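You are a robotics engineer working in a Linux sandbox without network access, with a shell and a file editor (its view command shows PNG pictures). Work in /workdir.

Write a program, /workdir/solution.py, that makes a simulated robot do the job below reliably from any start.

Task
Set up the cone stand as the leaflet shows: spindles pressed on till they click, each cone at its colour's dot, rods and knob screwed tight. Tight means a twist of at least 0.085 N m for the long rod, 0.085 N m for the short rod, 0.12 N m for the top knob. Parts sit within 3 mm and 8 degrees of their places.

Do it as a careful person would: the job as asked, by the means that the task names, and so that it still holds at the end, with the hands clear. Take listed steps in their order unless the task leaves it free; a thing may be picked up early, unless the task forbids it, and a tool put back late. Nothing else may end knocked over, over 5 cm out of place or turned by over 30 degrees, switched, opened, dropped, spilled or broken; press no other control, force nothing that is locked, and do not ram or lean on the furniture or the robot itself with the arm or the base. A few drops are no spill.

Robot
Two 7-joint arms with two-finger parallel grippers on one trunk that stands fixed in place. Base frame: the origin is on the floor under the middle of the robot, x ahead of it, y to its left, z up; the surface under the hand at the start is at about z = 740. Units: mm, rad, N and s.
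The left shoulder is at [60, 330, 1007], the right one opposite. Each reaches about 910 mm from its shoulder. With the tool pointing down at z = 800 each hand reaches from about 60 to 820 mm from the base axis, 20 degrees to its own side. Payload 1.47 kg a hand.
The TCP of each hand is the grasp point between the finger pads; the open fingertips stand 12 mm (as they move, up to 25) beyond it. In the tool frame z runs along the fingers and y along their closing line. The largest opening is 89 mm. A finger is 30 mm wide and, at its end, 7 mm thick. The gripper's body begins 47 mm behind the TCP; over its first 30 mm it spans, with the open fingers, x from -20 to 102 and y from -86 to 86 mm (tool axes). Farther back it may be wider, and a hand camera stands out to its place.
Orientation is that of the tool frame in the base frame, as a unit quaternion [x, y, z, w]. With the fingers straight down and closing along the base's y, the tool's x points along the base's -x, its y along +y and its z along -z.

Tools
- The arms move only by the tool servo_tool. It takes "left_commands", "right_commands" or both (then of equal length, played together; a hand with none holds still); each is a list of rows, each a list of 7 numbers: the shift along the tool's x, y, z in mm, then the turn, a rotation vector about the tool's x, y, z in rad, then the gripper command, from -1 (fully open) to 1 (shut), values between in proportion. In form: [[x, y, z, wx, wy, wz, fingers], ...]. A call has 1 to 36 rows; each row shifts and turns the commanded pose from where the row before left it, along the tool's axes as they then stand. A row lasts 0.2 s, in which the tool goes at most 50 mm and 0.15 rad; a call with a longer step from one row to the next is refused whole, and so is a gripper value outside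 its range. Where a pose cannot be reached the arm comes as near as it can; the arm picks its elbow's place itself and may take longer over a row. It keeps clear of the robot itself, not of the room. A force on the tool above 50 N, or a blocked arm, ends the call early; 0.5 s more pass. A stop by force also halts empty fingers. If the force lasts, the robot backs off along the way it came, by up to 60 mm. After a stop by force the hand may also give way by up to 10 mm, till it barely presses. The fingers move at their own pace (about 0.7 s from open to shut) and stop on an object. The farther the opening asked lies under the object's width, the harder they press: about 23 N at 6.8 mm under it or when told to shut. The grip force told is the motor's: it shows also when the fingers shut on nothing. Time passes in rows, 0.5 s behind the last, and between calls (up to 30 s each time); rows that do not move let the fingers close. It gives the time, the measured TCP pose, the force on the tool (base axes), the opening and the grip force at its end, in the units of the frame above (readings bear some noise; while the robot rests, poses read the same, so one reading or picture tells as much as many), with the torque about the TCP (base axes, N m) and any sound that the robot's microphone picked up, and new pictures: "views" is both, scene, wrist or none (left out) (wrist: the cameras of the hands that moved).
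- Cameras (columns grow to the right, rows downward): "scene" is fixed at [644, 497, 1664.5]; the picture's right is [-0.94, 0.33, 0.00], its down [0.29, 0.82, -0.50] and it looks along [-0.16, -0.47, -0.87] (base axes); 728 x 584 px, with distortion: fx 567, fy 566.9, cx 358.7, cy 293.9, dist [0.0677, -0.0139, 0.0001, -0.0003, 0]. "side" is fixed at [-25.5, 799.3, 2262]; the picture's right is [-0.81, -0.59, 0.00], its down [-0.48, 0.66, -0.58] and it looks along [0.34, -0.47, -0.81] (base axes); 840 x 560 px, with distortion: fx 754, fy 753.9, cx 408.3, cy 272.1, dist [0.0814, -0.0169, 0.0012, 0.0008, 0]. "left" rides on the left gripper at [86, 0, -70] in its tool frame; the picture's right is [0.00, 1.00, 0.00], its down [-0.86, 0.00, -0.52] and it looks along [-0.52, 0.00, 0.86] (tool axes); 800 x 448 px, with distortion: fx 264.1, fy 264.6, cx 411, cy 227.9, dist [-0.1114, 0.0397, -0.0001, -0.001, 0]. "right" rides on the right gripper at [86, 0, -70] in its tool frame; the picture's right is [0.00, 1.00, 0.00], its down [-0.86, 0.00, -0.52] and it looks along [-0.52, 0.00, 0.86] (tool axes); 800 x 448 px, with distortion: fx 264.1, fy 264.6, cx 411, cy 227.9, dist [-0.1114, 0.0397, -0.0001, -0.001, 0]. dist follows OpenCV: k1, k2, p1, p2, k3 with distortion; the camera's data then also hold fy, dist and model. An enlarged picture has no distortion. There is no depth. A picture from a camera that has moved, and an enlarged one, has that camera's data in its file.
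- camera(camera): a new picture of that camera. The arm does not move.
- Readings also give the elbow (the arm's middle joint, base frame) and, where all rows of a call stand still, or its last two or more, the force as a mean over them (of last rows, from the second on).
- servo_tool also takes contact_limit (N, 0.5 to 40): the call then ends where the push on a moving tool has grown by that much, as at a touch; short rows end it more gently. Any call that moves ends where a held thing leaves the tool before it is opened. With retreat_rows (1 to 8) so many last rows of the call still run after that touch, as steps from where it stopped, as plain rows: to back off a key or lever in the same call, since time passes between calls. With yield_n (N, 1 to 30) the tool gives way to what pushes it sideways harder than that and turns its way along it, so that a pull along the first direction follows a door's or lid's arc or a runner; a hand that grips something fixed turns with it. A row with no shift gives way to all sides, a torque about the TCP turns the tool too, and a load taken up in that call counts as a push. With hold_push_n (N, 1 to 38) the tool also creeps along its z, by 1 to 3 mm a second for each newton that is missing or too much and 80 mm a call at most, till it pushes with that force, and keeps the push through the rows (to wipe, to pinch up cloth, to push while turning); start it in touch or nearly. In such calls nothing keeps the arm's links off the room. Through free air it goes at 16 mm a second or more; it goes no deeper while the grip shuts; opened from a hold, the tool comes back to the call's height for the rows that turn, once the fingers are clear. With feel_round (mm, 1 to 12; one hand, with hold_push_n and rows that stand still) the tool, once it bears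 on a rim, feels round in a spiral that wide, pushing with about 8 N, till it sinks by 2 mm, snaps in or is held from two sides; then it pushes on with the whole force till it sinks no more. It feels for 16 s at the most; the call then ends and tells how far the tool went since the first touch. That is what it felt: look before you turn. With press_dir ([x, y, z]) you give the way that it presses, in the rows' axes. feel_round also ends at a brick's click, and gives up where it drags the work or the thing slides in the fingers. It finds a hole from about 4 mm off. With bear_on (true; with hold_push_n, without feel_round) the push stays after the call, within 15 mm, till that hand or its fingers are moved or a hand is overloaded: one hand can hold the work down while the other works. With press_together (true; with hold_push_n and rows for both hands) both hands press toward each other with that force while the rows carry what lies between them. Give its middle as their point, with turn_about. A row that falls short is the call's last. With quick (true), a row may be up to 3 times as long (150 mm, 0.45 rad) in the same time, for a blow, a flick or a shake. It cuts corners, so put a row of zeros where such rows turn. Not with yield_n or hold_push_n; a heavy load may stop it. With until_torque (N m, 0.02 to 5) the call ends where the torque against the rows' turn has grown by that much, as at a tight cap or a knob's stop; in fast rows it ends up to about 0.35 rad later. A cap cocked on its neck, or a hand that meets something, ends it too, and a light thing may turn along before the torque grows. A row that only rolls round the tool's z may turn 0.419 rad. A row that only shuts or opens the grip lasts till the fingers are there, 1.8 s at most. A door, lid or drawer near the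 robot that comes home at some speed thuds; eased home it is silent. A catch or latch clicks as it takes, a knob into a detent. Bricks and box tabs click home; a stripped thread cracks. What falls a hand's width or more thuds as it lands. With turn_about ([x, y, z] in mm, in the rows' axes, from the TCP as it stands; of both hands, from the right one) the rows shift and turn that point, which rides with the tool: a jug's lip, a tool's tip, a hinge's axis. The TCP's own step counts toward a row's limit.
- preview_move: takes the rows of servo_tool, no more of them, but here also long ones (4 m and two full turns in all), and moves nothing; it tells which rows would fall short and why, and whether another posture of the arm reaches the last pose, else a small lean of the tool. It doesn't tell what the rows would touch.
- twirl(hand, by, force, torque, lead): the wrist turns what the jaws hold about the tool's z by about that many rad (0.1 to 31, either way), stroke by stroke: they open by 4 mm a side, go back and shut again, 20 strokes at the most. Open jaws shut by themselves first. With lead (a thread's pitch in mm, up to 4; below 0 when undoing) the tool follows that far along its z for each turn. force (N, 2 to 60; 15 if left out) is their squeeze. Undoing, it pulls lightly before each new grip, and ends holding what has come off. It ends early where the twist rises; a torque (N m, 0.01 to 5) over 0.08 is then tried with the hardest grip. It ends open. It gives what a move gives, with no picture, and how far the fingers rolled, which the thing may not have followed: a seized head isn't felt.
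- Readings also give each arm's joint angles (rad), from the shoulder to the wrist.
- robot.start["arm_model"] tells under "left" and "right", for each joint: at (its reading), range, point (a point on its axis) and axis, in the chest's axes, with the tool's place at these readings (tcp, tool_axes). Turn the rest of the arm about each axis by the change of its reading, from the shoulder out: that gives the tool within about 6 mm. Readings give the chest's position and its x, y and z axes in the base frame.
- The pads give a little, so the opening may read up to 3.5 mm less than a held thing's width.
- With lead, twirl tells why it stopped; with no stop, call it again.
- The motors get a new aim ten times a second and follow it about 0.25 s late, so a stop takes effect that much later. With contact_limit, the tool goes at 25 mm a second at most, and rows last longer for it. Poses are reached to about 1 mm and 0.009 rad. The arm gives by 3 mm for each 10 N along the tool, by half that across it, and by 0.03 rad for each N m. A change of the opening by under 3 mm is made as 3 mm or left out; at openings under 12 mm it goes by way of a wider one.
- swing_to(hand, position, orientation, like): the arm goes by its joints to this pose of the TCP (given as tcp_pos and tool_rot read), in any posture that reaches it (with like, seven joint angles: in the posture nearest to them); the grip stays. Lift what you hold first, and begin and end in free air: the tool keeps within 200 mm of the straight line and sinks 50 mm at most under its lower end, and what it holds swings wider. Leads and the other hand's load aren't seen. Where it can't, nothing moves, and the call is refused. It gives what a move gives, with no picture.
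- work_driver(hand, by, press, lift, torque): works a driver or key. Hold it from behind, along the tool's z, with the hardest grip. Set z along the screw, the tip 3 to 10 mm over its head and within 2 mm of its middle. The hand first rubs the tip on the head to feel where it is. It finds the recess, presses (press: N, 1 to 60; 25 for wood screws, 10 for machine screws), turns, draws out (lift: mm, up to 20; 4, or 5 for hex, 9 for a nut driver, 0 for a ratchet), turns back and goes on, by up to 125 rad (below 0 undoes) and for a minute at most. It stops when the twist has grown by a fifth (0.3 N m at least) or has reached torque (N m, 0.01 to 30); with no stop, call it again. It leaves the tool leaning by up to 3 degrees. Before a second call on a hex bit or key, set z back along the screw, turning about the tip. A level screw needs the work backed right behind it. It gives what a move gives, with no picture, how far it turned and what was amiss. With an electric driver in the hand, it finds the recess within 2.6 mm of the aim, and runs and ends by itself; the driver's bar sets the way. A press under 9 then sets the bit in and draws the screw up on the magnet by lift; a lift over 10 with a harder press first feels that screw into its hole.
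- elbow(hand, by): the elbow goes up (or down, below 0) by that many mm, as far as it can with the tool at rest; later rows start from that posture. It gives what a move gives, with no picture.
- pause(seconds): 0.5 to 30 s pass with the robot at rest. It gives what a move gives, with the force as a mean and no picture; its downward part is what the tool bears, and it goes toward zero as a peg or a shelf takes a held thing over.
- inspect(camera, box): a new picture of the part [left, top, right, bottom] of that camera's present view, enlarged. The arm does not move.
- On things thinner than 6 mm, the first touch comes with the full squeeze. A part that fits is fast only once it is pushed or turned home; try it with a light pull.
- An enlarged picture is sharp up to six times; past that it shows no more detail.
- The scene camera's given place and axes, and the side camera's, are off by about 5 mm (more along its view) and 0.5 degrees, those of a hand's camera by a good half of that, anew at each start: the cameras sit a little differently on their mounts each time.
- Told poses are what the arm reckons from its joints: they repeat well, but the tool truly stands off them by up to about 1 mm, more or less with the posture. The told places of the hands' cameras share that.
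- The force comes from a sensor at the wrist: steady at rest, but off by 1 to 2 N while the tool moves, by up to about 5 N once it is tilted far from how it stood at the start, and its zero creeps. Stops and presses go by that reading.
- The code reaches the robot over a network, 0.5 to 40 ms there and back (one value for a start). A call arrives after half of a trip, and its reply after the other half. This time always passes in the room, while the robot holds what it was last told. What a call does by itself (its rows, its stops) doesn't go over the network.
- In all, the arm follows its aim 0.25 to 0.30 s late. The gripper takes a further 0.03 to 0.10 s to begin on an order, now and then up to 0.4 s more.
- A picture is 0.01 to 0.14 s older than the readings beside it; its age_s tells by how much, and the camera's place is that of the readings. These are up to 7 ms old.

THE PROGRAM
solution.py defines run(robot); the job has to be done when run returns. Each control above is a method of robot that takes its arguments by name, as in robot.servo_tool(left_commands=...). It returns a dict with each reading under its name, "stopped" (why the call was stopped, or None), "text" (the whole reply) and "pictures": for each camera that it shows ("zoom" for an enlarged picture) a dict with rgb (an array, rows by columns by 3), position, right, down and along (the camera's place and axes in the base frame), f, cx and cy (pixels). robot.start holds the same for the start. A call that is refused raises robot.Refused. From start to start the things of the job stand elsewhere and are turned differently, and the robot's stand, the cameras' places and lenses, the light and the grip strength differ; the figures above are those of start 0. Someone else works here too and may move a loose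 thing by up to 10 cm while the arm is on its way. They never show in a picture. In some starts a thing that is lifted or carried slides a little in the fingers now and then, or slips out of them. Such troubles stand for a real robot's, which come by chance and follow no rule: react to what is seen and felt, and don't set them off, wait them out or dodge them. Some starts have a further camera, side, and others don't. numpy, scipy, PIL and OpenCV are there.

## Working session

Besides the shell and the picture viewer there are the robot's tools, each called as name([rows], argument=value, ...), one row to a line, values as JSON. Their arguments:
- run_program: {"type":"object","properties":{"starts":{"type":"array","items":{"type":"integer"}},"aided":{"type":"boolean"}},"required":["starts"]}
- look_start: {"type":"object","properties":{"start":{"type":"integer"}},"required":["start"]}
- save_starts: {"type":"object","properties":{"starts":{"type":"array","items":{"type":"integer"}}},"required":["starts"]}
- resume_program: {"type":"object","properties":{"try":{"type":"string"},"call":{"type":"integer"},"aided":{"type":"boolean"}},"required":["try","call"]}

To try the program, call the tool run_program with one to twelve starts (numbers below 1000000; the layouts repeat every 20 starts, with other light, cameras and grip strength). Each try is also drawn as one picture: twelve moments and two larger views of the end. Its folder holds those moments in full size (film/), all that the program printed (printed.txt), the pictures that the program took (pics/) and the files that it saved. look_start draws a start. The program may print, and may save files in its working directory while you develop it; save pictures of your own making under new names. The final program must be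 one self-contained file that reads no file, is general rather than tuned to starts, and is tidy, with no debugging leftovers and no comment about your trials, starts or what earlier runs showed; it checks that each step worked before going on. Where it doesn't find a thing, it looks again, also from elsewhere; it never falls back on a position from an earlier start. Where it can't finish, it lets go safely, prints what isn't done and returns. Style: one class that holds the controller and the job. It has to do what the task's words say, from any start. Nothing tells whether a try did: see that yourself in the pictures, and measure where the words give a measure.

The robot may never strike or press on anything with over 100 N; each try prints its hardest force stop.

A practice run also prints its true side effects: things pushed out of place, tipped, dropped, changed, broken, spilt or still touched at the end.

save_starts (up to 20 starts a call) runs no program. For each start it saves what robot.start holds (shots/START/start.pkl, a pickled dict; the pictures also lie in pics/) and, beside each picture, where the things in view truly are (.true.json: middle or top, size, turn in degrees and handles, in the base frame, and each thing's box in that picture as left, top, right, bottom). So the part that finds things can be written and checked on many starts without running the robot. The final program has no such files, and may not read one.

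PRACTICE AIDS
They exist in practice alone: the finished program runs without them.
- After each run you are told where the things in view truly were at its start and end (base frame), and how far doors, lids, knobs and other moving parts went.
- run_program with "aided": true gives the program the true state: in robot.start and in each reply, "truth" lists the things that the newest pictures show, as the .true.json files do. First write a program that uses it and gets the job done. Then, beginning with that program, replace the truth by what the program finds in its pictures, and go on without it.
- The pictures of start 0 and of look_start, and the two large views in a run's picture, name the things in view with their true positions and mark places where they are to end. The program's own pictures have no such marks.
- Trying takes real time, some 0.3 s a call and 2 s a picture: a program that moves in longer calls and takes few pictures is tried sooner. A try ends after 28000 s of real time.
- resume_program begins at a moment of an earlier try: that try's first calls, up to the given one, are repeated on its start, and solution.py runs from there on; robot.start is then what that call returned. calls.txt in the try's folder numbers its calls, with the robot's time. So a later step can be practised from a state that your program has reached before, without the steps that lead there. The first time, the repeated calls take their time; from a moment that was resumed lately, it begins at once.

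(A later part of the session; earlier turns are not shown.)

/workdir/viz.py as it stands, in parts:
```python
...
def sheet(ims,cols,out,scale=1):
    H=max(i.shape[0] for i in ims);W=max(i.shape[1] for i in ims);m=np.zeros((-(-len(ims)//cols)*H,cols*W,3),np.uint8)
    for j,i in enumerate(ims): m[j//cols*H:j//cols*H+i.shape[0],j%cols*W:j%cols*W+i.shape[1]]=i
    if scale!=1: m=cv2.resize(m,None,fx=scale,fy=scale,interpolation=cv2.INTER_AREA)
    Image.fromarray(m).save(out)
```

```bash
cd /workdir; ls; ls runs; cat mk.sh; cat src/a_vision.py
```

```text
__pycache__
cal.py
cal1.pkl
dev.py
devtail.py
e1.py
mk.sh
mont.py
pics
runs
shapefit.py
shots
solution.py
src
start0
t0.py
t1.py
t2.py
t3.py
viz.py
002_start1
003_start1
004_start1
005_start1
006_start1
007_start1
#!/bin/bash
# usage: mk.sh exp.py  -> solution.py = core + experiment
cd /workdir; cat src/a_vision.py src/b_arm.py src/c_base.py devtail.py $1 > solution.py; python3 -m py_compile solution.py
"""Sets up the thread cone stand: spindles, pads, holders, rods, cones, guide ring and knob.

Lengths are in mm and angles in rad, in the robot's base frame unless said otherwise.
A round part's pose is the middle of its foot and the direction of its axis.
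"""
from types import SimpleNamespace as Record

import cv2
import numpy as np
from scipy.ndimage import gaussian_filter1d
from scipy.optimize import least_squares
from scipy.spatial.transform import Rotation

UP = np.array([0.0, 0.0, 1.0])
DEG = np.pi / 180

# ---------------------------------------------------------------- the kit

PLATE_HALF, PLATE_CORNER, PLATE_THICK = 90.0, 12.0, 14.0
STUD_OFFSET, DOT_OFFSET, DOT_RADIUS = 49.2, 77.2, 7.8
CORNERS = np.array([[1.0, 1, 0], [-1, 1, 0], [-1, -1, 0], [1, -1, 0]])
COLOURS = ("blue", "green", "red", "yellow")
TRAY_FLOOR, TRAY_RIM = 6.0, 11.0
RING_RADIUS, RING_WIRE = 68.4, 1.6

# Profiles as (radius, height, edge that shows from every side), from the foot's axis round to the top's.
PROFILES = {
    "spindle": [(3.1, 8, 0), (3.1, 0.8, 1), (3.9, 0, 0), (7.3, 0, 0), (8, 0.7, 1), (8, 11.3, 1), (7.3, 12, 0),
                (4, 12, 0), (4, 56.5, 0), (2.7, 58, 1), (0, 58, 0)],
    "pad": [(8.7, 4, 0), (8.7, 0, 0), (25.2, 0, 0), (26, 0.8, 0), (26, 8.2, 0), (25.2, 9, 0), (8.9, 9, 1), (8.7, 4, 0)],
    "holder": [(4.4, 20, 0), (4.4, 0, 1), (16.7, 0, 0), (12.7, 34, 0), (4.4, 34, 1), (4.4, 20, 0)],
    "long rod": [(3, 8, 0), (3, 0, 1), (8.4, 0, 0), (9, 0.6, 0), (9, 94.5, 1), (8.5, 95, 0), (3, 95, 0),
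                 (3, 103.8, 0), (1.9, 105, 0), (0, 105, 0)],
    "short rod": [(3, 8, 0), (3, 0, 0), (8.4, 0, 0), (9, 0.6, 0), (9, 62.5, 0), (8.5, 63, 0), (3, 63, 1),
                  (3, 87.8, 0), (1.9, 89, 0), (0, 89, 0)],
    "cone": [(20, 20, 0), (23, 0, 1), (25, 0, 0), (25, 3, 0), (24.6, 4.6, 1), (17, 85.7, 0), (10.5, 85.7, 1),
             (9.3, 94, 0), (7.9, 94, 1), (7.9, 80, 0)],
    "ring": [(3.4, 9, 0), (3.4, 0, 1), (10.4, 0, 0), (11, 0.6, 0), (11, 17.4, 0), (10.4, 18, 0), (3.4, 18, 1), (3.4, 9, 0)],
    "knob": [(3, 8, 0), (3, 0, 0), (13.4, 0, 0), (14.1, 0.7, 0), (14.1, 14.5, 0), (12.6, 16, 0), (0, 16, 0)],
}


def unit(v):
    return v / np.linalg.norm(v, axis=-1, keepdims=True)


def turn(vector):
    return Rotation.from_rotvec(np.array(vector, float)).as_matrix()


def turn_vector(matrix):
    return Rotation.from_matrix(matrix).as_rotvec()


def swing(a, b):
    """The least turn that takes direction a to direction b."""
    cross = np.cross(a, b)
    size = np.linalg.norm(cross)
    return np.eye(3) if size < 1e-9 else turn(cross / size * np.arctan2(size, a @ b))


def heading(yaw):
    return np.array([np.cos(yaw), np.sin(yaw), 0.0])


def angle(a, b):
    return float(np.arccos(np.clip(unit(a) @ unit(b), -1, 1)))


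def wrapped(a, period=2 * np.pi):
    return (a + period / 2) % period - period / 2


def build_shape(profile):
    """Samples a profile's circles and flanks once, so that contours are quick to draw."""
    points = np.array(profile, float)
    steps = np.diff(points[:, :2], axis=0)
    normals = unit(np.c_[steps[:, 1], -steps[:, 0]])
    circles, flanks = [], []
    for i in range(1, len(points) - 1):
        r, h, marked = points[i]
        convex = steps[i - 1, 0] * steps[i, 1] - steps[i - 1, 1] * steps[i, 0] > 0
        count = int(np.clip(r * 3.2, 16, 56))
        if convex or marked:
            circles += [(r, h, t, marked, *normals[i - 1], *normals[i])
                        for t in (np.arange(count) + 0.5) * 2 * np.pi / count]
        if steps[i, 1] > 4:
            count = int(np.clip(steps[i, 1] / 2.2, 4, 22))
            flanks += [(*(points[i, :2] + w * steps[i]), side, steps[i, 0] / steps[i, 1])
                       for w in (np.arange(count) + 0.5) / count for side in (1, -1)]
    rising = np.flatnonzero(steps[:, 1] > 0)
    outer = np.concatenate([points[i:i + 2, :2] + [[0, 1e-4], [0, 0]] for i in rising])
    return Record(circles=np.array(circles).T, flanks=np.array(flanks).T, radii=outer[:, 0], heights=outer[:, 1],
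                  length=outer[-1, 1], radius=outer[:, 0].max())


SHAPES = {kind: build_shape(profile) for kind, profile in PROFILES.items()}


def radius_at(kind, height):
    return np.interp(height, SHAPES[kind].heights, SHAPES[kind].radii, left=0, right=0)


def part(kind, foot, axis=UP, **more):
    return Record(kind=kind, foot=np.array(foot, float), axis=np.array(axis, float), **more)


def moved(thing, **changes):
    return Record(**{**vars(thing), **changes})


def point_on(thing, height):
    return thing.foot + np.multiply.outer(height, thing.axis)


def middle(thing):
    return point_on(thing, SHAPES[thing.kind].length / 2 if thing.kind in SHAPES else 0)


def on_plate(plate, local):
    return plate.foot + np.asarray(local) @ turn(UP * plate.yaw).T


def circle(radius, count):
    t = (np.arange(count) + 0.5) * 2 * np.pi / count
    out = np.c_[np.cos(t), np.sin(t), 0 * t]
    return radius * out, np.cross(UP, out)


def plate_contour(plate, eye):
    """The plate's dots, and those of its top edges that face away from the eye."""
    rim, along = circle(DOT_RADIUS, 20)
    points, tangents = [rim + c * DOT_OFFSET for c in CORNERS], [along] * 4
    local_eye = turn(UP * plate.yaw).T @ (eye - plate.foot)
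    for out in map(heading, np.arange(4) * np.pi / 2):
        if local_eye @ out < PLATE_HALF - 10:
            side = np.cross(UP, out)
            points.append(out * (PLATE_HALF - 0.3) + np.outer(np.linspace(-66, 66, 6), side))
            tangents.append(np.tile(side, (6, 1)))
    return on_plate(plate, np.vstack(points)), np.vstack(tangents) @ turn(UP * plate.yaw).T


def contour(thing, eye):
    """Points and tangents of the edges that a thing shows to an eye."""
    if thing.kind == "plate":
        return plate_contour(thing, eye)
    if thing.kind == "dot":
        rim, along = circle(DOT_RADIUS, 32)
        return thing.foot + rim, along
    shape = SHAPES[thing.kind]
    high = (eye - thing.foot) @ thing.axis
    toward = eye - thing.foot - high * thing.axis + [1e-6, 2e-6, 3e-6]
    away = np.linalg.norm(toward)
    frame = np.array([toward / away, np.cross(thing.axis, toward / away), thing.axis])
    r, h, t, marked, r1, h1, r2, h2 = shape.circles
    before, after = (nr * (away * np.cos(t) - r) + nh * (high - h) > 0 for nr, nh in ((r1, h1), (r2, h2)))
    shown = (before != after) | (before & (marked > 0))
    r, h, t = r[shown], h[shown], t[shown]
    points, tangents = [np.c_[r * np.cos(t), r * np.sin(t), h]], [np.c_[-np.sin(t), np.cos(t), 0 * t]]
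    r, h, side, slope = shape.flanks
    cos = (r + slope * (high - h)) / away
    sin = side * np.sqrt(np.maximum(1 - cos ** 2, 0))
    points.append(np.c_[r * cos, r * sin, h][abs(cos) < 1])
    tangents.append(np.c_[slope * cos, slope * sin, 1 + 0 * h][abs(cos) < 1])
    if thing.kind == "ring":
        for radius in (RING_RADIUS - RING_WIRE, RING_RADIUS + RING_WIRE):
            rim, along = circle(radius, 24)
            points.append(rim + UP * RING_WIRE)
            tangents.append(along)
    points, tangents = np.vstack(points), np.vstack(tangents)
    rays = points[:, None] + unit([away, 0, high] - points)[:, None] * np.geomspace(1.5, shape.length + 20, 18)[:, None]
    hidden = (np.hypot(rays[..., 0], rays[..., 1]) < radius_at(thing.kind, rays[..., 2]) - 0.2).any(axis=1)
    return thing.foot + points[~hidden] @ frame, unit(tangents[~hidden]) @ frame


# ---------------------------------------------------------------- pictures

def make_view(picture, fix=np.zeros(6)):
    """An enlarged picture with its camera, the camera's mounting error taken out."""
    u, _, v = np.linalg.svd(np.array([picture["right"], picture["down"], picture["along"]], float))
    axes = turn(fix[3:]) @ u @ v
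    lens = np.array([[picture["f"], 0, picture["cx"] - 0.5], [0, picture["f"], picture["cy"] - 0.5], [0, 0, 1]])
    return Record(picture=picture, rgb=np.ascontiguousarray(picture["rgb"]), f=picture["f"], matrix=lens @ axes,
                  eye=np.array(picture["position"], float) + (u @ v).T @ fix[:3], edges={}, blind=None, smooth=None)


def project(view, points):
    q = (points - view.eye) @ view.matrix.T
    return q[..., :2] / np.maximum(q[..., 2:], 1e-3)


def in_sight(view, pixels, margin=2):
    rows, columns = view.rgb.shape[:2]
    inside = ((pixels >= margin) & (pixels < [columns - margin, rows - margin])).all(axis=-1)
    if view.blind is not None:
        at = np.where(inside[..., None], pixels, 0).astype(int)
        inside &= view.blind[at[..., 1], at[..., 0]] == 0
    return inside


def sample(image, pixels):
    pixels = np.clip(pixels, -9, 9999).astype(np.float32)
    return cv2.remap(image, pixels[..., 0], pixels[..., 1], cv2.INTER_LINEAR, borderMode=cv2.BORDER_REPLICATE)


def colour_at(view, points):
    """The median colour at those of some points that are in sight, or None."""
    pixels = project(view, points)
    pixels = pixels[in_sight(view, pixels)]
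    return np.median(sample(view.rgb, pixels[None])[0], axis=0) if len(pixels) >= 0.3 * len(points) else None


def colour_name(rgb):
    if rgb is None or rgb.max() - rgb.min() < 0.2 * rgb.max() + 5:
        return None
    hue = cv2.cvtColor(np.float32([[rgb]]) / 255, cv2.COLOR_RGB2HSV)[0, 0, 0]
    return "red" if hue < 20 or hue > 320 else "yellow" if hue < 75 else "green" if hue < 180 else "blue"


def edge_maps(view, reach):
    """For eight directions, how clear an edge runs that way within some pixels of each pixel."""
    reach = int(round(reach))
    if None not in view.edges:
        image = cv2.GaussianBlur(np.sqrt(view.rgb.astype(np.float32) + 12) * 22, (0, 0), 0.9)
        gx, gy = (cv2.Sobel(image, cv2.CV_32F, *order, scale=1 / 8) for order in ((1, 0), (0, 1)))
        xx, yy, xy = (cv2.GaussianBlur((a * b).mean(axis=2), (0, 0), 0.8) for a, b in ((gx, gx), (gy, gy), (gx, gy)))
        power = np.hypot(xx - yy, 2 * xy) + 1e-6
        strength = np.sqrt(power)
        strength = np.maximum(strength - 0.8 * cv2.blur(np.minimum(strength, 3), (15, 15)), 0)
        clear = strength ** 2 / (strength ** 2 + 2.0 ** 2) * 255
        cos, sin = (xx - yy) / power, 2 * xy / power
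        view.edges[None] = [(clear * np.clip((cos * np.float32(np.cos(t)) + sin * np.float32(np.sin(t)) - 0.6) / 0.3, 0, 1))
                            .astype(np.uint8) for t in np.arange(8) * np.pi / 4]
    if reach not in view.edges:
        disc = cv2.getStructuringElement(cv2.MORPH_ELLIPSE, (2 * reach + 1,) * 2)
        maps = np.array([cv2.addWeighted(cv2.dilate(m, disc), 0.8, m, 0.2, 0) for m in view.edges[None]])
        maps[:, [0, -1]] = maps[:, :, [0, -1]] = 60
        if view.blind is not None:
            maps[:, view.blind > 0] = 60
        view.edges[reach] = maps
    return view.edges[reach]


def image_normals(view, points, tangents):
    pixels = project(view, points)
    along = unit(project(view, points + 0.1 * tangents) - pixels + 1e-9)
    return pixels, along[:, ::-1] * [1, -1]


def match(view, thing, shifts, tolerance, most=70):
    """How well a thing's contour lies on the picture's edges (0 to 1), for each of many shifts."""
    points, tangents = contour(thing, view.eye)
    some = np.linspace(0, len(points) - 1, min(most, len(points))).astype(int)
    _, normals = image_normals(view, points[some], tangents[some])
    maps = edge_maps(view, tolerance * view.f / (50 * round(np.linalg.norm(thing.foot - view.eye) / 50 + 0.5)))
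    way = np.round(np.arctan2(normals[:, 1], normals[:, 0]) * 8 / np.pi).astype(np.int32) % 8
    a = ((points[some] - view.eye) @ view.matrix.T).astype(np.float32)
    b = (shifts @ view.matrix.T).astype(np.float32)
    depth = np.maximum(a[:, 2] + b[:, 2:], 1)
    columns = np.clip((a[:, 0] + b[:, :1]) / depth + 0.5, 0, maps.shape[2] - 1).astype(np.int32)
    rows = np.clip((a[:, 1] + b[:, 1:2]) / depth + 0.5, 0, maps.shape[1] - 1).astype(np.int32)
    return maps.ravel().take((way * maps.shape[1] + rows) * maps.shape[2] + columns).mean(axis=1) / 255


def grid(half, step, first=(1, 0, 0), second=(0, 1, 0)):
    ticks = np.arange(-round(half / step), round(half / step) + 1) * step
    return (ticks[:, None, None] * np.array(first) + ticks[None, :, None] * np.array(second)).reshape(-1, 3).astype(float)


def edge_offsets(view, thing, reach):
    """Contour points in sight, their plane normals, and how far (mm) the nearest clear edge is from each."""
    points, tangents = contour(thing, view.eye)
    pixels, normals = image_normals(view, points, tangents)
    seen = in_sight(view, pixels, 3)
    total = len(points)
    points, tangents, pixels, normals = points[seen], tangents[seen], pixels[seen], normals[seen]
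    if len(points) < 6:
        return points[:0], points[:0], np.zeros(0), np.zeros(0), total
    if view.smooth is None:
        view.smooth = np.sqrt(view.rgb.astype(np.float32) + 12) * 22
    planes = unit(np.cross(tangents, points - view.eye))
    scale = ((project(view, points + 0.1 * planes) - pixels) * normals).sum(axis=1) * 10
    span = max(2.0, reach * np.median(abs(scale)))
    steps = np.arange(-span - 4, span + 4.1, 0.5)
    line = pixels[:, None] + normals[:, None] * steps[:, None]
    profile = sum(sample(view.smooth, line + k * normals[:, None, ::-1] * [1, -1]) for k in (-1.5, 0, 1.5)) / 3
    slope = np.sqrt(((gaussian_filter1d(profile, 1.6, axis=1, order=1) * 2) ** 2).mean(axis=2))
    peak = (slope >= np.roll(slope, 1, 1)) & (slope > np.roll(slope, -1, 1)) & (abs(steps) <= span)
    clear = slope ** 2 / (slope ** 2 + 3.0 ** 2) * peak
    i, j = np.arange(len(points)), (clear * np.exp(-(steps / span) ** 2)).argmax(axis=1)
    a, b, c = slope[i, j - 1], slope[i, j], slope[i, j + 1]
    offsets = steps[j] + 0.25 * np.clip((a - c) / np.minimum(a - 2 * b + c, -1e-6), -1, 1)
    return points, planes, offsets / scale, clear[i, j], total


def refine(views, thing, slack=(9, 9, 9), lean=0.3, reaches=(1.6, 1.1, 0.8, 0.6, 0.5)):
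    """Fits a thing to the edges in some views, within about `slack` (mm) and `lean` (rad) of its given pose."""
    stiff = np.diag(0.5 / np.r_[slack, lean, lean, 1.0 if thing.kind == "plate" else lean] ** 2)
    change = np.zeros(6)
    for reach in reaches:
        centre = middle(thing)
        points, planes, offsets, clear = (np.concatenate(column) for column in
                                          zip(*[edge_offsets(view, thing, reach)[:4] for view in views]))
        rows = np.c_[planes, np.cross(points - centre, planes)]
        step = np.zeros(6)
        for _ in range(4):
            weights = clear / (1 + ((offsets - rows @ step) / (reach * 0.4)) ** 2)
            step = np.linalg.solve(rows.T * weights @ rows + stiff, rows.T * weights @ offsets - stiff @ change)
        change += step
        if thing.kind == "plate":
            thing = moved(thing, foot=thing.foot + step[:3], yaw=thing.yaw + step[5])
        else:
            spin = turn(step[3:])
            thing = moved(thing, foot=centre + step[:3] + spin @ (thing.foot - centre), axis=spin @ thing.axis)
    return moved(thing, score=min(support(view, thing) for view in views))


def support(view, thing):
    """The share of a thing's contour that lies on clear edges."""
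    allowed = 0.45 + 0.5 * np.linalg.norm(thing.foot - view.eye) / view.f
    _, _, offsets, clear, total = edge_offsets(view, thing, 1.3 * allowed)
    return float((np.minimum(clear / 0.4, 1) * (abs(offsets) < allowed)).sum() / max(len(clear), 0.6 * total, 1))
```

```bash
cd /workdir; cat src/b_arm.py src/c_base.py; cat devtail.py; cat e1.py; cat viz.py
```

```text
# ---------------------------------------------------------------- the arms

SIDES = {"left": 1, "right": -1}
OTHER = {"left": "right", "right": "left"}
FULL_OPENING = 88.7
CAMERA_PLACE = np.array([86.0, 0, -70])
CAMERA_AXES = np.array([[0, 1, 0], [-0.8549, 0, -0.5188], [-0.5188, 0, 0.8549]])
ARM_SPAN, WRIST_LENGTH, WRIST_OFFSET = 648.8, 247.0, 76.0


def shoulder(hand):
    return np.array([60.0, 330.0 * SIDES[hand], 1007.0])


def tool_down(yaw, lean=0.0):
    """Fingers down, the camera looking toward `yaw`; a lean swings the fingers that way too."""
    return turn(UP * yaw) @ turn([0, -lean, 0]) @ np.diag([-1.0, 1, -1])


def tip_length(opening):
    """How far the fingertips stand beyond the TCP."""
    return np.sqrt(55.0 ** 2 - (opening / 2 - 8.15) ** 2) - 29.7


def neutral_frame(hand, position, z):
    """The tool's axes with the last joint about in the middle of its range."""
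    out = unit((position - 150 * z - shoulder(hand)) * [1, 1, 0]) + 0.4 * UP
    x = unit(out - (out @ z) * z)
    return np.c_[x, np.cross(z, x), z]


def roll_of(hand, position, axes):
    """About how far the last joint is from its middle; the arm's own side has more room."""
    x = neutral_frame(hand, position, axes[:, 2]).T @ axes[:, 0]
    bias = SIDES[hand] * 15 * DEG
    return wrapped(np.arctan2(x[1], x[0]) - bias) + bias


def spare_reach(hand, position, axes):
    z = axes[:, 2]
    span = position - WRIST_LENGTH * z - shoulder(hand)
    return ARM_SPAN - np.hypot(span @ z, np.linalg.norm(span - (span @ z) * z) - WRIST_OFFSET)


def gripper_boxes(opening):
    """The gripper as boxes (low corner, high corner) in the tool frame."""
    tip, half = tip_length(opening), opening / 2
    boxes = [((-20, -38, -80), (20, 38, -47)), ((-38, -42, -250), (38, 42, -80)), ((-62, -26, -135), (-30, 26, -80))]
    for width, inner, outer, low, high in ((15, 0, 7, 0, 16), (15, 0, 13, 16, 36), (13, 3, 22, 36, 48), (13, 0, 36, 48, 72)):
        boxes += [((-width, half + inner, tip - high), (width, half + outer, tip - low)),
                  ((-width, -half - outer, tip - high), (width, -half - inner, tip - low))]
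    return np.array(boxes + [((30, -8, -135), (72, 8, -78)), ((70, -16, -100), (106, 16, -53))], float)


def box_corners(boxes):
    picks = np.array(np.meshgrid([0, 1], [0, 1], [0, 1])).reshape(3, -1).T
    return boxes[:, picks, np.arange(3)]


class ConeStand:
    """The controller and the job."""

    def __init__(self, robot):
        self.robot = robot
        self.now = dict(robot.start)
        self.lens = {hand: robot.start["pictures"][hand] for hand in SIDES}
        self.fix = {hand: np.zeros(6) for hand in SIDES}
        self.jaws = {hand: -1.0 for hand in SIDES}
        self.aim = {hand: self.pose(hand) for hand in SIDES}

    # ------------------------------------------------------------ moving

    def call(self, tool, **arguments):
        reply = getattr(self.robot, tool)(**arguments)
        self.now.update(reply)
        return reply

    def pose(self, hand):
        return np.array(self.now[hand + "_tcp_pos"], float), Rotation.from_quat(self.now[hand + "_tool_rot"]).as_matrix()

    def opening(self, hand):
        return self.now[hand + "_opening"]

    def force(self, hand):
        return np.array(self.now[hand + "_ft_force"], float)

    def rows_through(self, hand, stops, step):
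        """Rows through some poses; the wrist turns the way round that keeps its last joint in range."""
        position, axes = self.aim[hand]
        joint = -SIDES[hand] * self.now[hand + "_joint angles"][6]
        roll = joint + wrapped(roll_of(hand, position, axes) - joint)
        rows = []
        for goal, goal_axes in stops:
            goal_roll = roll_of(hand, goal, goal_axes)
            if abs(wrapped(goal_roll - roll)) < 0.3 and abs(roll + wrapped(goal_roll - roll)) < 3.5:
                goal_roll = roll + wrapped(goal_roll - roll)
            start, z = position, axes[:, 2]
            tilt = turn_vector(swing(z, goal_axes[:, 2]))
            count = max(1, int(np.ceil(np.linalg.norm(goal - start) / step)))
            while True:
                shares = np.arange(1, count + 1) / count
                places = [start + w * (goal - start) for w in shares]
                frames = [neutral_frame(hand, p, turn(w * tilt) @ z) @ turn(UP * (roll + w * (goal_roll - roll)))
                          for p, w in zip(places, shares)]
                turns = [turn_vector(a.T @ b) for a, b in zip([axes] + frames, frames)]
                excess = np.linalg.norm(turns, axis=1).max() / 0.145
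                if excess <= 1:
                    break
                count = int(np.ceil(count * excess))
            for place, frame, rotation in zip(places, frames, turns):
                rows.append([*map(float, axes.T @ (place - position)), *map(float, rotation), self.jaws[hand]])
                position, axes = place, frame
            roll = goal_roll
        return rows

    def still(self, hand, count):
        return [[0.0] * 6 + [self.jaws[hand]] for _ in range(count)]

    def servo(self, hand, rows, **options):
        for first in range(0, len(rows), 36):
            batch = rows[first:first + 36]
            reply = self.call("servo_tool", views="none", **{hand + "_commands": batch}, **options)
            self.follow_aim(hand, batch, bool(reply["stopped"]) or "hold_push_n" in options)
            if reply["stopped"]:
                break
        return reply

    def follow_aim(self, hand, rows, broken_off):
        """Keeps track of the commanded pose, which the tool only follows to within its joints' play."""
        position, axes = self.aim[hand]
        path = [(position, axes)]
        for row in rows:
            position, axes = position + axes @ row[:3], axes @ turn(row[3:6])
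            path.append((position, axes))
        told, told_axes = self.pose(hand)
        if broken_off:
            position, axes = min(path, key=lambda p: np.linalg.norm(p[0] - told) + 200 * np.linalg.norm(p[1] - told_axes))
            way = path[-1][0] - path[0][0]
            way = unit(way) if np.linalg.norm(way) > 0.1 else axes[:, 2]
            position = position + way * (way @ (told - position))
        off, off_turn = told - position, turn_vector(told_axes @ axes.T)
        share = 0.3 if np.linalg.norm(path[-1][0] - path[0][0]) > 25 else 0.0
        self.aim[hand] = (position + off * (1 if np.linalg.norm(off) > 3 else share),
                          turn(off_turn * (1 if np.linalg.norm(off_turn) > 0.02 else share / 3)) @ axes)

    def move(self, hand, position, axes=None, step=40.0, rest=0, **options):
        axes = self.aim[hand][1] if axes is None else axes
        rows = self.rows_through(hand, [(np.array(position, float), axes)], step)
        return self.servo(hand, rows + self.still(hand, rest), **options)

    def set_jaws(self, hand, opening):
        self.jaws[hand] = float(np.clip(1 - 2 * opening / FULL_OPENING, -1, 1))

    def grip(self, hand, opening=0.0):
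        self.set_jaws(hand, opening)
        return self.servo(hand, self.still(hand, 1))

    # ------------------------------------------------------------ looking

    def look(self, hand, points, margin=12):
        """An enlarged picture of some points, from where the hand now is."""
        position, axes = self.pose(hand)
        lens = self.lens[hand]
        size = np.array(lens["rgb"].shape[1::-1])
        q = ((np.reshape(points, (-1, 3)) - position) @ axes - CAMERA_PLACE) @ CAMERA_AXES.T
        flat = np.clip(q[:, :2] / np.maximum(q[:, 2:], 1), -1.5, 1.5)
        square = (flat ** 2).sum(axis=1, keepdims=True)
        pixels = flat * (1 + lens["dist"][0] * square + lens["dist"][1] * square ** 2) * lens["f"] + [lens["cx"], lens["cy"]]
        half = size / 2 * np.clip(((np.ptp(pixels, axis=0) + 2 * margin) / size).max(), 1 / 5.5, 1)
        centre = np.clip((pixels.min(axis=0) + pixels.max(axis=0)) / 2, half, size - half)
        box = [float(v) for v in np.r_[centre - half, centre + half]]
        return self.view_of(hand, self.call("inspect", camera=hand, box=box)["pictures"]["zoom"], self.opening(hand))

    def view_of(self, hand, picture, opening):
        """A hand camera's picture, with the tool's pose and the pixels that its own gripper covers."""
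        view = make_view(picture, self.fix[hand])
        view.hand, view.opening = hand, opening
        view.axes = Rotation.from_matrix(np.c_[picture["right"], picture["down"], picture["along"]] @ CAMERA_AXES).as_matrix()
        view.position = picture["position"] - view.axes @ CAMERA_PLACE
        view.blind = np.zeros(view.rgb.shape[:2], np.uint8)
        for corners in box_corners(gripper_boxes(opening)[np.r_[0, 3:11]]):
            pixels = np.clip(project(view, view.position + corners @ view.axes.T), -3e4, 3e4)
            cv2.fillConvexPoly(view.blind, cv2.convexHull(pixels.astype(np.int32)), 1)
        return view


import pickle,time
np.set_printoptions(precision=2,suppress=True,linewidth=200)
class Dev(ConeStand):
    def __init__(s,robot):
        st=robot.start
        if 'left' not in st.get('pictures',{}) or 'right' not in st['pictures'] or 'dist' not in st['pictures']['left']:
            st=dict(st); st['pictures']=pickle.load(open('/workdir/shots/1/start.pkl','rb'))['pictures']
        s.robot=robot; s.now=dict(st); s.lens={h:st['pictures'][h] for h in SIDES}; s.n=0; s.log=[]
        s.jaws={h:1.0 if st[h+'_grip_force']>5 else float(np.clip(1-2*st[h+'_opening']/88.7,-1,1)) for h in SIDES}
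        s.aim={h:s.pose(h) for h in SIDES}
        X,D=pickle.load(open('/workdir/cal1.pkl','rb')); s.fix={h:X[h]*[1,1,1,.01,.01,.01] for h in X}
        s.plate=part('plate',[503.62,-32.06,753.8],yaw=np.arctan2(D[0,1]-D[3,1],D[0,0]-D[3,0]))
    def call(s,tool,**k):
        t=time.time(); r=super().call(tool,**k); s.n+=1
        if tool not in('inspect','camera'):
            hs=[h for h in SIDES if h+'_commands' in k or k.get('hand')==h]
            for h in hs:
                if tool=='preview_move': print(s.n,'preview',r['text']); continue
                ex=[l for l in r['text'].split('\n') if l and not l.startswith(('left_','right_','clock','chest')) and 'joints allow' not in l]
                print(s.n,tool[:5],h[0],r[h+'_tcp_pos'],'F',r[h+'_ft_force'],'T',r[h+'_ft_torque'],'o',r[h+'_opening'],r[h+'_grip_force'],'t',r['clock'],f'rt {time.time()-t:.1f}',*ex)
        return r
    def look(s,*a,**k):
        v=super().look(*a,**k); s.log.append((v.hand,v.picture,v.opening)); return v
    def shot(s,cam,P,half=60):
        c=pickle.load(open('/workdir/shots/1/start.pkl','rb'))['pictures'][cam]; u=project(make_view(c),np.array(P,float))
        u=np.clip(u,half,np.array(c['rgb'].shape[1::-1])-half)
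        s.call('inspect',camera=cam,box=[float(x) for x in(u[0]-half,u[1]-half*.8,u[0]+half,u[1]+half*.8)])
    def save(s): pickle.dump(s.log,open('log.pkl','wb'))
    def pick(s,h,th,yaw,gh,o,hover=50):
        R=tool_down(yaw); L=SHAPES[th.kind].length; w=2*radius_at(th.kind,gh+1); s.set_jaws(h,o)
        g=point_on(th,gh+tip_length(w)); s.move(h,point_on(th,L+hover+25)-heading(yaw)*10,R,rest=1)
        r=max(SHAPES[th.kind].radius,10); box=np.array([point_on(th,z)+c*r for z in(0,L) for c in CORNERS])
        v=s.look(h,box); G=grid(6,.5); th=moved(th,foot=th.foot+G[match(v,th,G,.5).argmax()]); th=refine([v],th,slack=(5,5,.5),lean=.003); print('found',th)
        g=point_on(th,gh+tip_length(w)); s.move(h,point_on(th,L+30),R); s.move(h,g,R,step=10); s.grip(h)
        p,Q=s.pose(h); print('expected in hand',Q.T@(th.foot-p)); s.held=moved(th,foot=Q.T@(th.foot-p)*[1,0,1],axis=-UP)
    def inhand(s,h):
        p,Q=s.pose(h); th=moved(s.held,foot=p+Q@s.held.foot,axis=Q@s.held.axis); L=SHAPES[th.kind].length; r=max(SHAPES[th.kind].radius,10)
        v=s.look(h,np.array([point_on(th,z)+c*r for z in(0,L) for c in CORNERS]))
        G=grid(4,.4,Q[:,0],Q[:,2]); th=moved(th,foot=th.foot+G[match(v,th,G,.4).argmax()]); th=refine([v],th,slack=(3,3,3),lean=.05)
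        print('in hand',v.axes.T@(th.foot-v.position),v.axes.T@th.axis*57.3,th.score)
    def put(s,h,P,yaw,start,end,limit=4):
        R=tool_down(yaw); s.move(h,P+UP*(start+20)-R@s.held.foot,R); s.inhand(h)
        s.move(h,P+UP*start-R@s.held.foot,R,step=10); r=s.move(h,P+UP*end-R@s.held.foot,R,step=3,contact_limit=limit)
        p,Q=s.pose(h); print('foot at',p+Q@s.held.foot-P)
    def up(s,h,z): p=s.aim[h][0].copy(); p[2]=z; s.move(h,p)
def run(robot):
    d=Dev(robot); stud=on_plate(d.plate,CORNERS[2]*STUD_OFFSET)
    d.grip('right',30); d.up('right',920); d.move('right',[330,-350,1000],tool_down(-60*DEG))
    d.pick('left',part('pad',[354,291,746]),90*DEG,1.5,68); d.up('left',860)
    d.put('left',stud,90*DEG,62,-2); d.grip('left',64); d.up('left',900); d.shot('scene',stud+UP*20)
    d.pick('left',part('holder',[445,153,746]),90*DEG,16,46); d.up('left',880)
    d.put('left',stud,90*DEG,62,5); d.grip('left',44); d.up('left',900); d.shot('scene',stud+UP*20)
    d.move('left',[330,350,1000],tool_down(60*DEG))
    d.pick('right',part('long rod',[409,-226.5,746]),0*DEG,70,36); d.up('right',920)
    c=d.plate.foot
    d.put('right',c,-200*DEG,13,-1); d.shot('scene',c+UP*40)
    d.save()
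import numpy as np, cv2
from PIL import Image
def draw(S,view,things,crop=None,size=360,label=None):
    ims=view.rgb.copy(); uvs=[S.project(view,S.contour(t,view.eye)[0]) for t in things]
    if view.blind is not None: ims[view.blind>0]=ims[view.blind>0]//2+np.uint8([0,60,0])
    if crop and uvs:
        uv=np.vstack(uvs);ce=(uv.max(0)+uv.min(0))/2;z=size/((uv.max(0)-uv.min(0)).max()*crop)
        ims=cv2.warpAffine(ims,np.array([[z,0,size/2-z*ce[0]],[0,z,size/2-z*ce[1]]]),(size,size),flags=cv2.INTER_CUBIC); uvs=[(u-ce)*z+size/2 for u in uvs]
    for t,uv in zip(things,uvs):
        for q in np.clip(uv,-999,9999): cv2.circle(ims,(int(q[0]*16),int(q[1]*16)),12,(255,0,255),-1,cv2.LINE_AA,4)
        if hasattr(t,'score') and not crop: cv2.putText(ims,f'{t.kind[:5]} {t.score:.2f}',tuple(int(x) for x in np.clip(uv.min(0),12,9999)),0,.45,(0,255,255),1,cv2.LINE_AA)
    if label: cv2.putText(ims,label,(3,14),0,.45,(0,255,255),1,cv2.LINE_AA)
    return ims
def sheet(ims,cols,out,scale=1):
    H=max(i.shape[0] for i in ims);W=max(i.shape[1] for i in ims);m=np.zeros((-(-len(ims)//cols)*H,cols*W,3),np.uint8)
    for j,i in enumerate(ims): m[j//cols*H:j//cols*H+i.shape[0],j%cols*W:j%cols*W+i.shape[1]]=i
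    if scale!=1: m=cv2.resize(m,None,fx=scale,fy=scale,interpolation=cv2.INTER_AREA)
    Image.fromarray(m).save(out)
```

resume_program(try="007_start1", call=60, aided=true)

```text
start 1: the program ran to its end; ended at 128 s after 41 calls; force stops 0; side effects: cone rod is still touched; picture: runs/008_start1/film.png
truly, at the start (base frame, mm): cone stand base middle [504.0, -31.0, 752.0], turned -93.0 degrees; cone pad middle [354.0, 370.0, 750.0], turned -90.0 degrees; cone holder middle [446.0, 389.0, 763.0], turned -126.0 degrees; yellow thread cone middle [534.0, -363.0, 793.0], turned -82.0 degrees; cone pad middle [354.0, 292.0, 750.0], turned -90.0 degrees; cone holder middle [598.0, 275.0, 757.0], turned -140.0 degrees; red thread cone middle [514.0, -209.0, 793.0], turned -82.0 degrees; cone pad middle [336.0, 207.0, 750.0], turned 85.0 degrees; cone holder middle [611.0, 187.0, 757.0], turned 45.0 degrees; green thread cone middle [545.0, -441.0, 793.0], turned -82.0 degrees; cone pad middle [354.0, 136.0, 750.0], turned -90.0 degrees; cone holder middle [445.0, 153.0, 763.0], turned 100.0 degrees; blue thread cone middle [524.0, -286.0, 793.0], turned -82.0 degrees; thread guide ring middle [395.0, -413.0, 755.0], turned -82.0 degrees; cone spindle middle [521.0, 375.0, 752.0], turned 1.0 degrees; cone spindle middle [492.0, 322.0, 752.0], turned 109.0 degrees
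truly, at the end (base frame, mm): cone stand base middle [504.0, -31.0, 752.0], turned -93.0 degrees; cone pad middle [354.0, 370.0, 750.0], turned -90.0 degrees; cone holder middle [446.0, 389.0, 763.0], turned -126.0 degrees; yellow thread cone middle [534.0, -363.0, 793.0], turned -82.0 degrees; cone pad middle [453.0, -78.0, 758.0], turned -90.0 degrees; cone holder middle [598.0, 275.0, 757.0], turned -140.0 degrees; red thread cone middle [514.0, -209.0, 793.0], turned -82.0 degrees; cone pad middle [336.0, 207.0, 750.0], turned 85.0 degrees; cone holder middle [611.0, 187.0, 757.0], turned 45.0 degrees; green thread cone middle [545.0, -441.0, 793.0], turned -82.0 degrees; cone pad middle [354.0, 136.0, 750.0], turned -90.0 degrees; cone holder middle [452.0, -78.0, 783.0], turned 100.0 degrees; blue thread cone middle [524.0, -286.0, 793.0], turned -82.0 degrees; thread guide ring middle [395.0, -413.0, 755.0], turned -82.0 degrees; cone spindle middle [521.0, 375.0, 752.0], turned 0.0 degrees; cone spindle middle [492.0, 322.0, 752.0], turned 109.0 degrees
5708920955658)
19 servo l [444.3, 152.2, 809.2] F [0.1, -0.1, 0.1] T [0.01, 0.02, 0.01] o 46.0 0.0 t 96.0 rt 0.3
20 servo l [444.4, 151.6, 786.5] F [0.3, 0.2, 0.2] T [-0.03, 0.04, 0.0] o 46.0 0.1 t 97.2 rt 0.3
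21 servo l [444.2, 151.6, 786.6] F [0.1, 0.2, 0.3] T [-0.03, 0.03, 0.0] o 29.2 27.5 t 98.1 rt 0.5
expected in hand [-0.56 -0.51 40.56]
22 servo l [444.0, 152.6, 880.0] F [0.2, 0.0, -0.3] T [-0.01, 0.03, 0.0] o 29.2 28.5 t 99.3 rt 0.6
23 servo l [452.5, -79.9, 876.4] F [0.0, 0.3, 0.0] T [-0.07, 0.0, 0.0] o 29.2 27.4 t 101.1 rt 0.8
in hand [-2.1  -0.16 41.18] [ -0.31   0.19 -57.3 ] 0.9512150883674622
25 servo l [451.5, -79.4, 856.6] F [-0.1, 0.1, 0.1] T [-0.02, -0.01, 0.0] o 29.2 27.4 t 102.3 rt 0.6
26 servo l [452.0, -79.2, 806.6] F [0.2, 0.4, 0.4] T [-0.06, 0.02, 0.0] o 29.2 28.0 t 106.7 rt 2.4 stopped in row 19 (left hand): the force on the tool changed by as much as was asked; the commanded pose now lies on the row's line, as far along as the tool got
foot at [ 0.36 -0.19 12.24]
27 servo l [452.0, -79.2, 806.6] F [0.1, 0.3, 0.0] T [-0.06, 0.02, 0.0] o 43.9 0.1 t 107.7 rt 0.6
28 servo l [451.8, -78.9, 900.1] F [0.2, 0.1, 0.0] T [-0.01, 0.02, 0.0] o 43.9 0.0 t 109.0 rt 0.4
30 servo l [329.0, 349.8, 999.3] F [0.2, -0.3, 0.0] T [0.03, 0.02, 0.0] o 43.9 0.0 t 112.2 rt 0.8
31 servo r [399.3, -226.0, 926.3] F [0.6, 0.2, 0.0] T [-0.03, 0.07, 0.0] o 35.6 0.1 t 114.5 rt 0.6
found namespace(kind='long rod', foot=array([ 409.69, -225.62,  746.01]), axis=array([ 0., -0.,  1.]), score=0.9268278479576111)
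33 servo r [409.8, -226.3, 882.0] F [0.5, 0.2, -0.2] T [-0.03, 0.07, 0.0] o 35.6 0.2 t 115.6 rt 0.3
34 servo r [409.7, -225.9, 841.0] F [0.5, 0.3, -0.5] T [-0.04, 0.07, 0.0] o 35.6 0.2 t 117.3 rt 0.5
35 servo r [409.6, -226.0, 842.1] F [0.4, 0.2, -0.2] T [-0.03, 0.06, 0.0] o 17.6 28.0 t 118.2 rt 0.5
expected in hand [-0.09  0.95 96.08]
36 servo r [409.2, -226.0, 920.6] F [0.5, 0.3, -0.6] T [-0.04, 0.07, 0.0] o 17.6 28.2 t 119.2 rt 0.7
37 servo r [504.5, -32.4, 883.0] F [0.3, 0.0, -0.8] T [0.0, 0.03, 0.0] o 17.6 27.5 t 124.8 rt 2.7
in hand [-1.24  0.39 95.13] [  0.17  -0.61 -57.3 ] 1.0
39 servo r [504.3, -32.0, 862.7] F [0.3, 0.3, -0.7] T [-0.04, 0.04, 0.0] o 17.6 28.3 t 126.1 rt 0.6
40 servo r [504.5, -31.6, 856.5] F [0.5, 0.7, 0.0] T [0.0, 0.04, 0.0] o 17.6 27.9 t 127.5 rt 0.8 stopped in row 4 (right hand): the force on the tool changed by as much as was asked; the commanded pose now lies on the row's line, as far along as the tool got
foot at [1.02 0.64 6.62]
```

View /workdir/runs/008_start1/film.png

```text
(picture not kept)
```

```bash
cd /workdir; head -30 runs/008_start1/printed.txt; ls runs/008_start1/pics; tail -5 runs/008_start1/calls.txt | cut -c1-200
```

```text
1 servo r [453.6, -78.4, 791.0] F [0.3, 0.2, -0.3] T [-0.03, 0.04, 0.0] o 29.6 0.1 t 69.6 rt 0.8
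2 servo r [451.5, -78.7, 906.5] F [0.3, 0.2, -0.1] T [-0.03, 0.04, 0.0] o 29.6 0.0 t 71.0 rt 0.4
3 servo r [329.8, -349.6, 1000.9] F [0.4, 0.0, -0.1] T [-0.01, 0.06, 0.0] o 29.6 0.0 t 73.2 rt 0.9
4 servo l [354.0, 281.3, 829.7] F [0.1, 0.2, 0.0] T [-0.03, 0.02, 0.0] o 68.0 0.0 t 74.9 rt 0.5
found namespace(kind='pad', foot=array([354.27, 291.64, 746.08]), axis=array([-0.,  0.,  1.]), score=0.9535925388336182)
6 servo l [354.3, 291.9, 784.9] F [0.0, 0.1, 0.2] T [-0.01, 0.01, 0.0] o 68.0 0.0 t 76.0 rt 0.3
7 servo l [354.6, 291.6, 769.7] F [0.4, 0.1, 0.1] T [-0.03, 0.06, 0.01] o 68.0 0.0 t 77.0 rt 0.5
8 servo l [354.9, 291.4, 770.0] F [-1.0, 0.7, 3.4] T [-0.06, 0.0, 0.01] o 47.6 26.6 t 78.7 rt 1.3
expected in hand [-0.27  0.73 23.91]
9 servo l [354.6, 291.6, 859.5] F [0.0, 0.3, 0.0] T [-0.04, -0.01, -0.01] o 47.6 26.3 t 79.9 rt 0.8
10 servo l [452.9, -78.3, 859.2] F [0.2, 0.3, 0.1] T [-0.04, 0.03, 0.0] o 47.6 26.5 t 83.3 rt 1.7
in hand [-3.47 -0.71 26.61] [  1.89  -0.54 -57.27] 0.7753340601921082
12 servo l [451.8, -78.3, 839.8] F [0.2, 0.1, 0.2] T [-0.03, 0.04, 0.0] o 47.6 26.6 t 84.5 rt 0.6
13 servo l [452.8, -78.3, 777.4] F [-0.1, 0.1, 0.5] T [-0.01, 0.0, 0.01] o 52.0 27.4 t 89.7 rt 2.5 stopped in row 22 (left hand): the force on the tool changed by as much as was asked; the commanded pose now lies on the row's line, as far along as the tool got
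foot at [ 0.89  0.51 -0.31]
14 servo l [451.7, -78.9, 776.3] F [0.0, 0.0, 0.3] T [-0.01, 0.02, 0.0] o 64.0 0.0 t 91.5 rt 0.8
15 servo l [452.0, -78.7, 899.5] F [0.3, 0.4, 0.2] T [-0.06, 0.04, 0.0] o 64.0 0.0 t 92.9 rt 0.4
17 servo l [444.3, 143.0, 853.8] F [-0.1, 0.0, 0.1] T [0.0, -0.01, 0.0] o 46.0 0.0 t 94.9 rt 0.5
found namespace(kind='holder', foot=array([444.65, 152.11, 746.04]), axis=array([ 0., -0.,  1.]), score=0.955708920955658)
19 servo l [444.3, 152.2, 809.2] F [0.1, -0.1, 0.1] T [0.01, 0.02, 0.01] o 46.0 0.0 t 96.0 rt 0.3
20 servo l [444.4, 151.6, 786.5] F [0.3, 0.2, 0.2] T [-0.03, 0.04, 0.0] o 46.0 0.1 t 97.2 rt 0.3
21 servo l [444.2, 151.6, 786.6] F [0.1, 0.2, 0.3] T [-0.03, 0.03, 0.0] o 29.2 27.5 t 98.1 rt 0.5
expected in hand [-0.56 -0.51 40.56]
22 servo l [444.0, 152.6, 880.0] F [0.2, 0.0, -0.3] T [-0.01, 0.03, 0.0] o 29.2 28.5 t 99.3 rt 0.6
23 servo l [452.5, -79.9, 876.4] F [0.0, 0.3, 0.0] T [-0.07, 0.0, 0.0] o 29.2 27.4 t 101.1 rt 0.8
in hand [-2.1  -0.16 41.18] [ -0.31   0.19 -57.3 ] 0.9512150883674622
25 servo l [451.5, -79.4, 856.6] F [-0.1, 0.1, 0.1] T [-0.02, -0.01, 0.0] o 29.2 27.4 t 102.3 rt 0.6
26 servo l [452.0, -79.2, 806.6] F [0.2, 0.4, 0.4] T [-0.06, 0.02, 0.0] o 29.2 28.0 t 106.7 rt 2.4 stopped in row 19 (left hand): the force on the tool changed by as much as was asked; the commanded pose now lies on the row's line, as far along as the tool got
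foot at [ 0.36 -0.19 12.24]
27 servo l [452.0, -79.2, 806.6] F [0.1, 0.3, 0.0] T [-0.06, 0.02, 0.0] o 43.9 0.1 t 107.7 rt 0.6
073_zoom.json
073_zoom.png
079_zoom.json
079_zoom.png
087_zoom.json
087_zoom.png
093_zoom.json
093_zoom.png
096_zoom.json
096_zoom.png
103_zoom.json
103_zoom.png
109_zoom.json
109_zoom.png
113_zoom.json
113_zoom.png
120_zoom.json
120_zoom.png
123_zoom.json
123_zoom.png
97 124.8 s servo_tool
98 124.8 s inspect
99 126.1 s servo_tool
100 127.5 s servo_tool
101 127.5 s inspect
```

```bash
cd /workdir; python3 -c "
import viz,numpy as np
from PIL import Image
ims=[np.array(Image.open(f'runs/008_start1/pics/{n}_zoom.png').convert('RGB')) for n in ['073','079','087','093','096','103','109','113','120','123']]
print([i.shape for i in ims])
viz.sheet(ims,3,'pics/a.png',0.6)"
```

```text
[(581, 728, 3), (448, 800, 3), (448, 800, 3), (581, 728, 3), (448, 800, 3), (448, 800, 3), (581, 728, 3), (448, 800, 3), (448, 800, 3), (581, 728, 3)]
```

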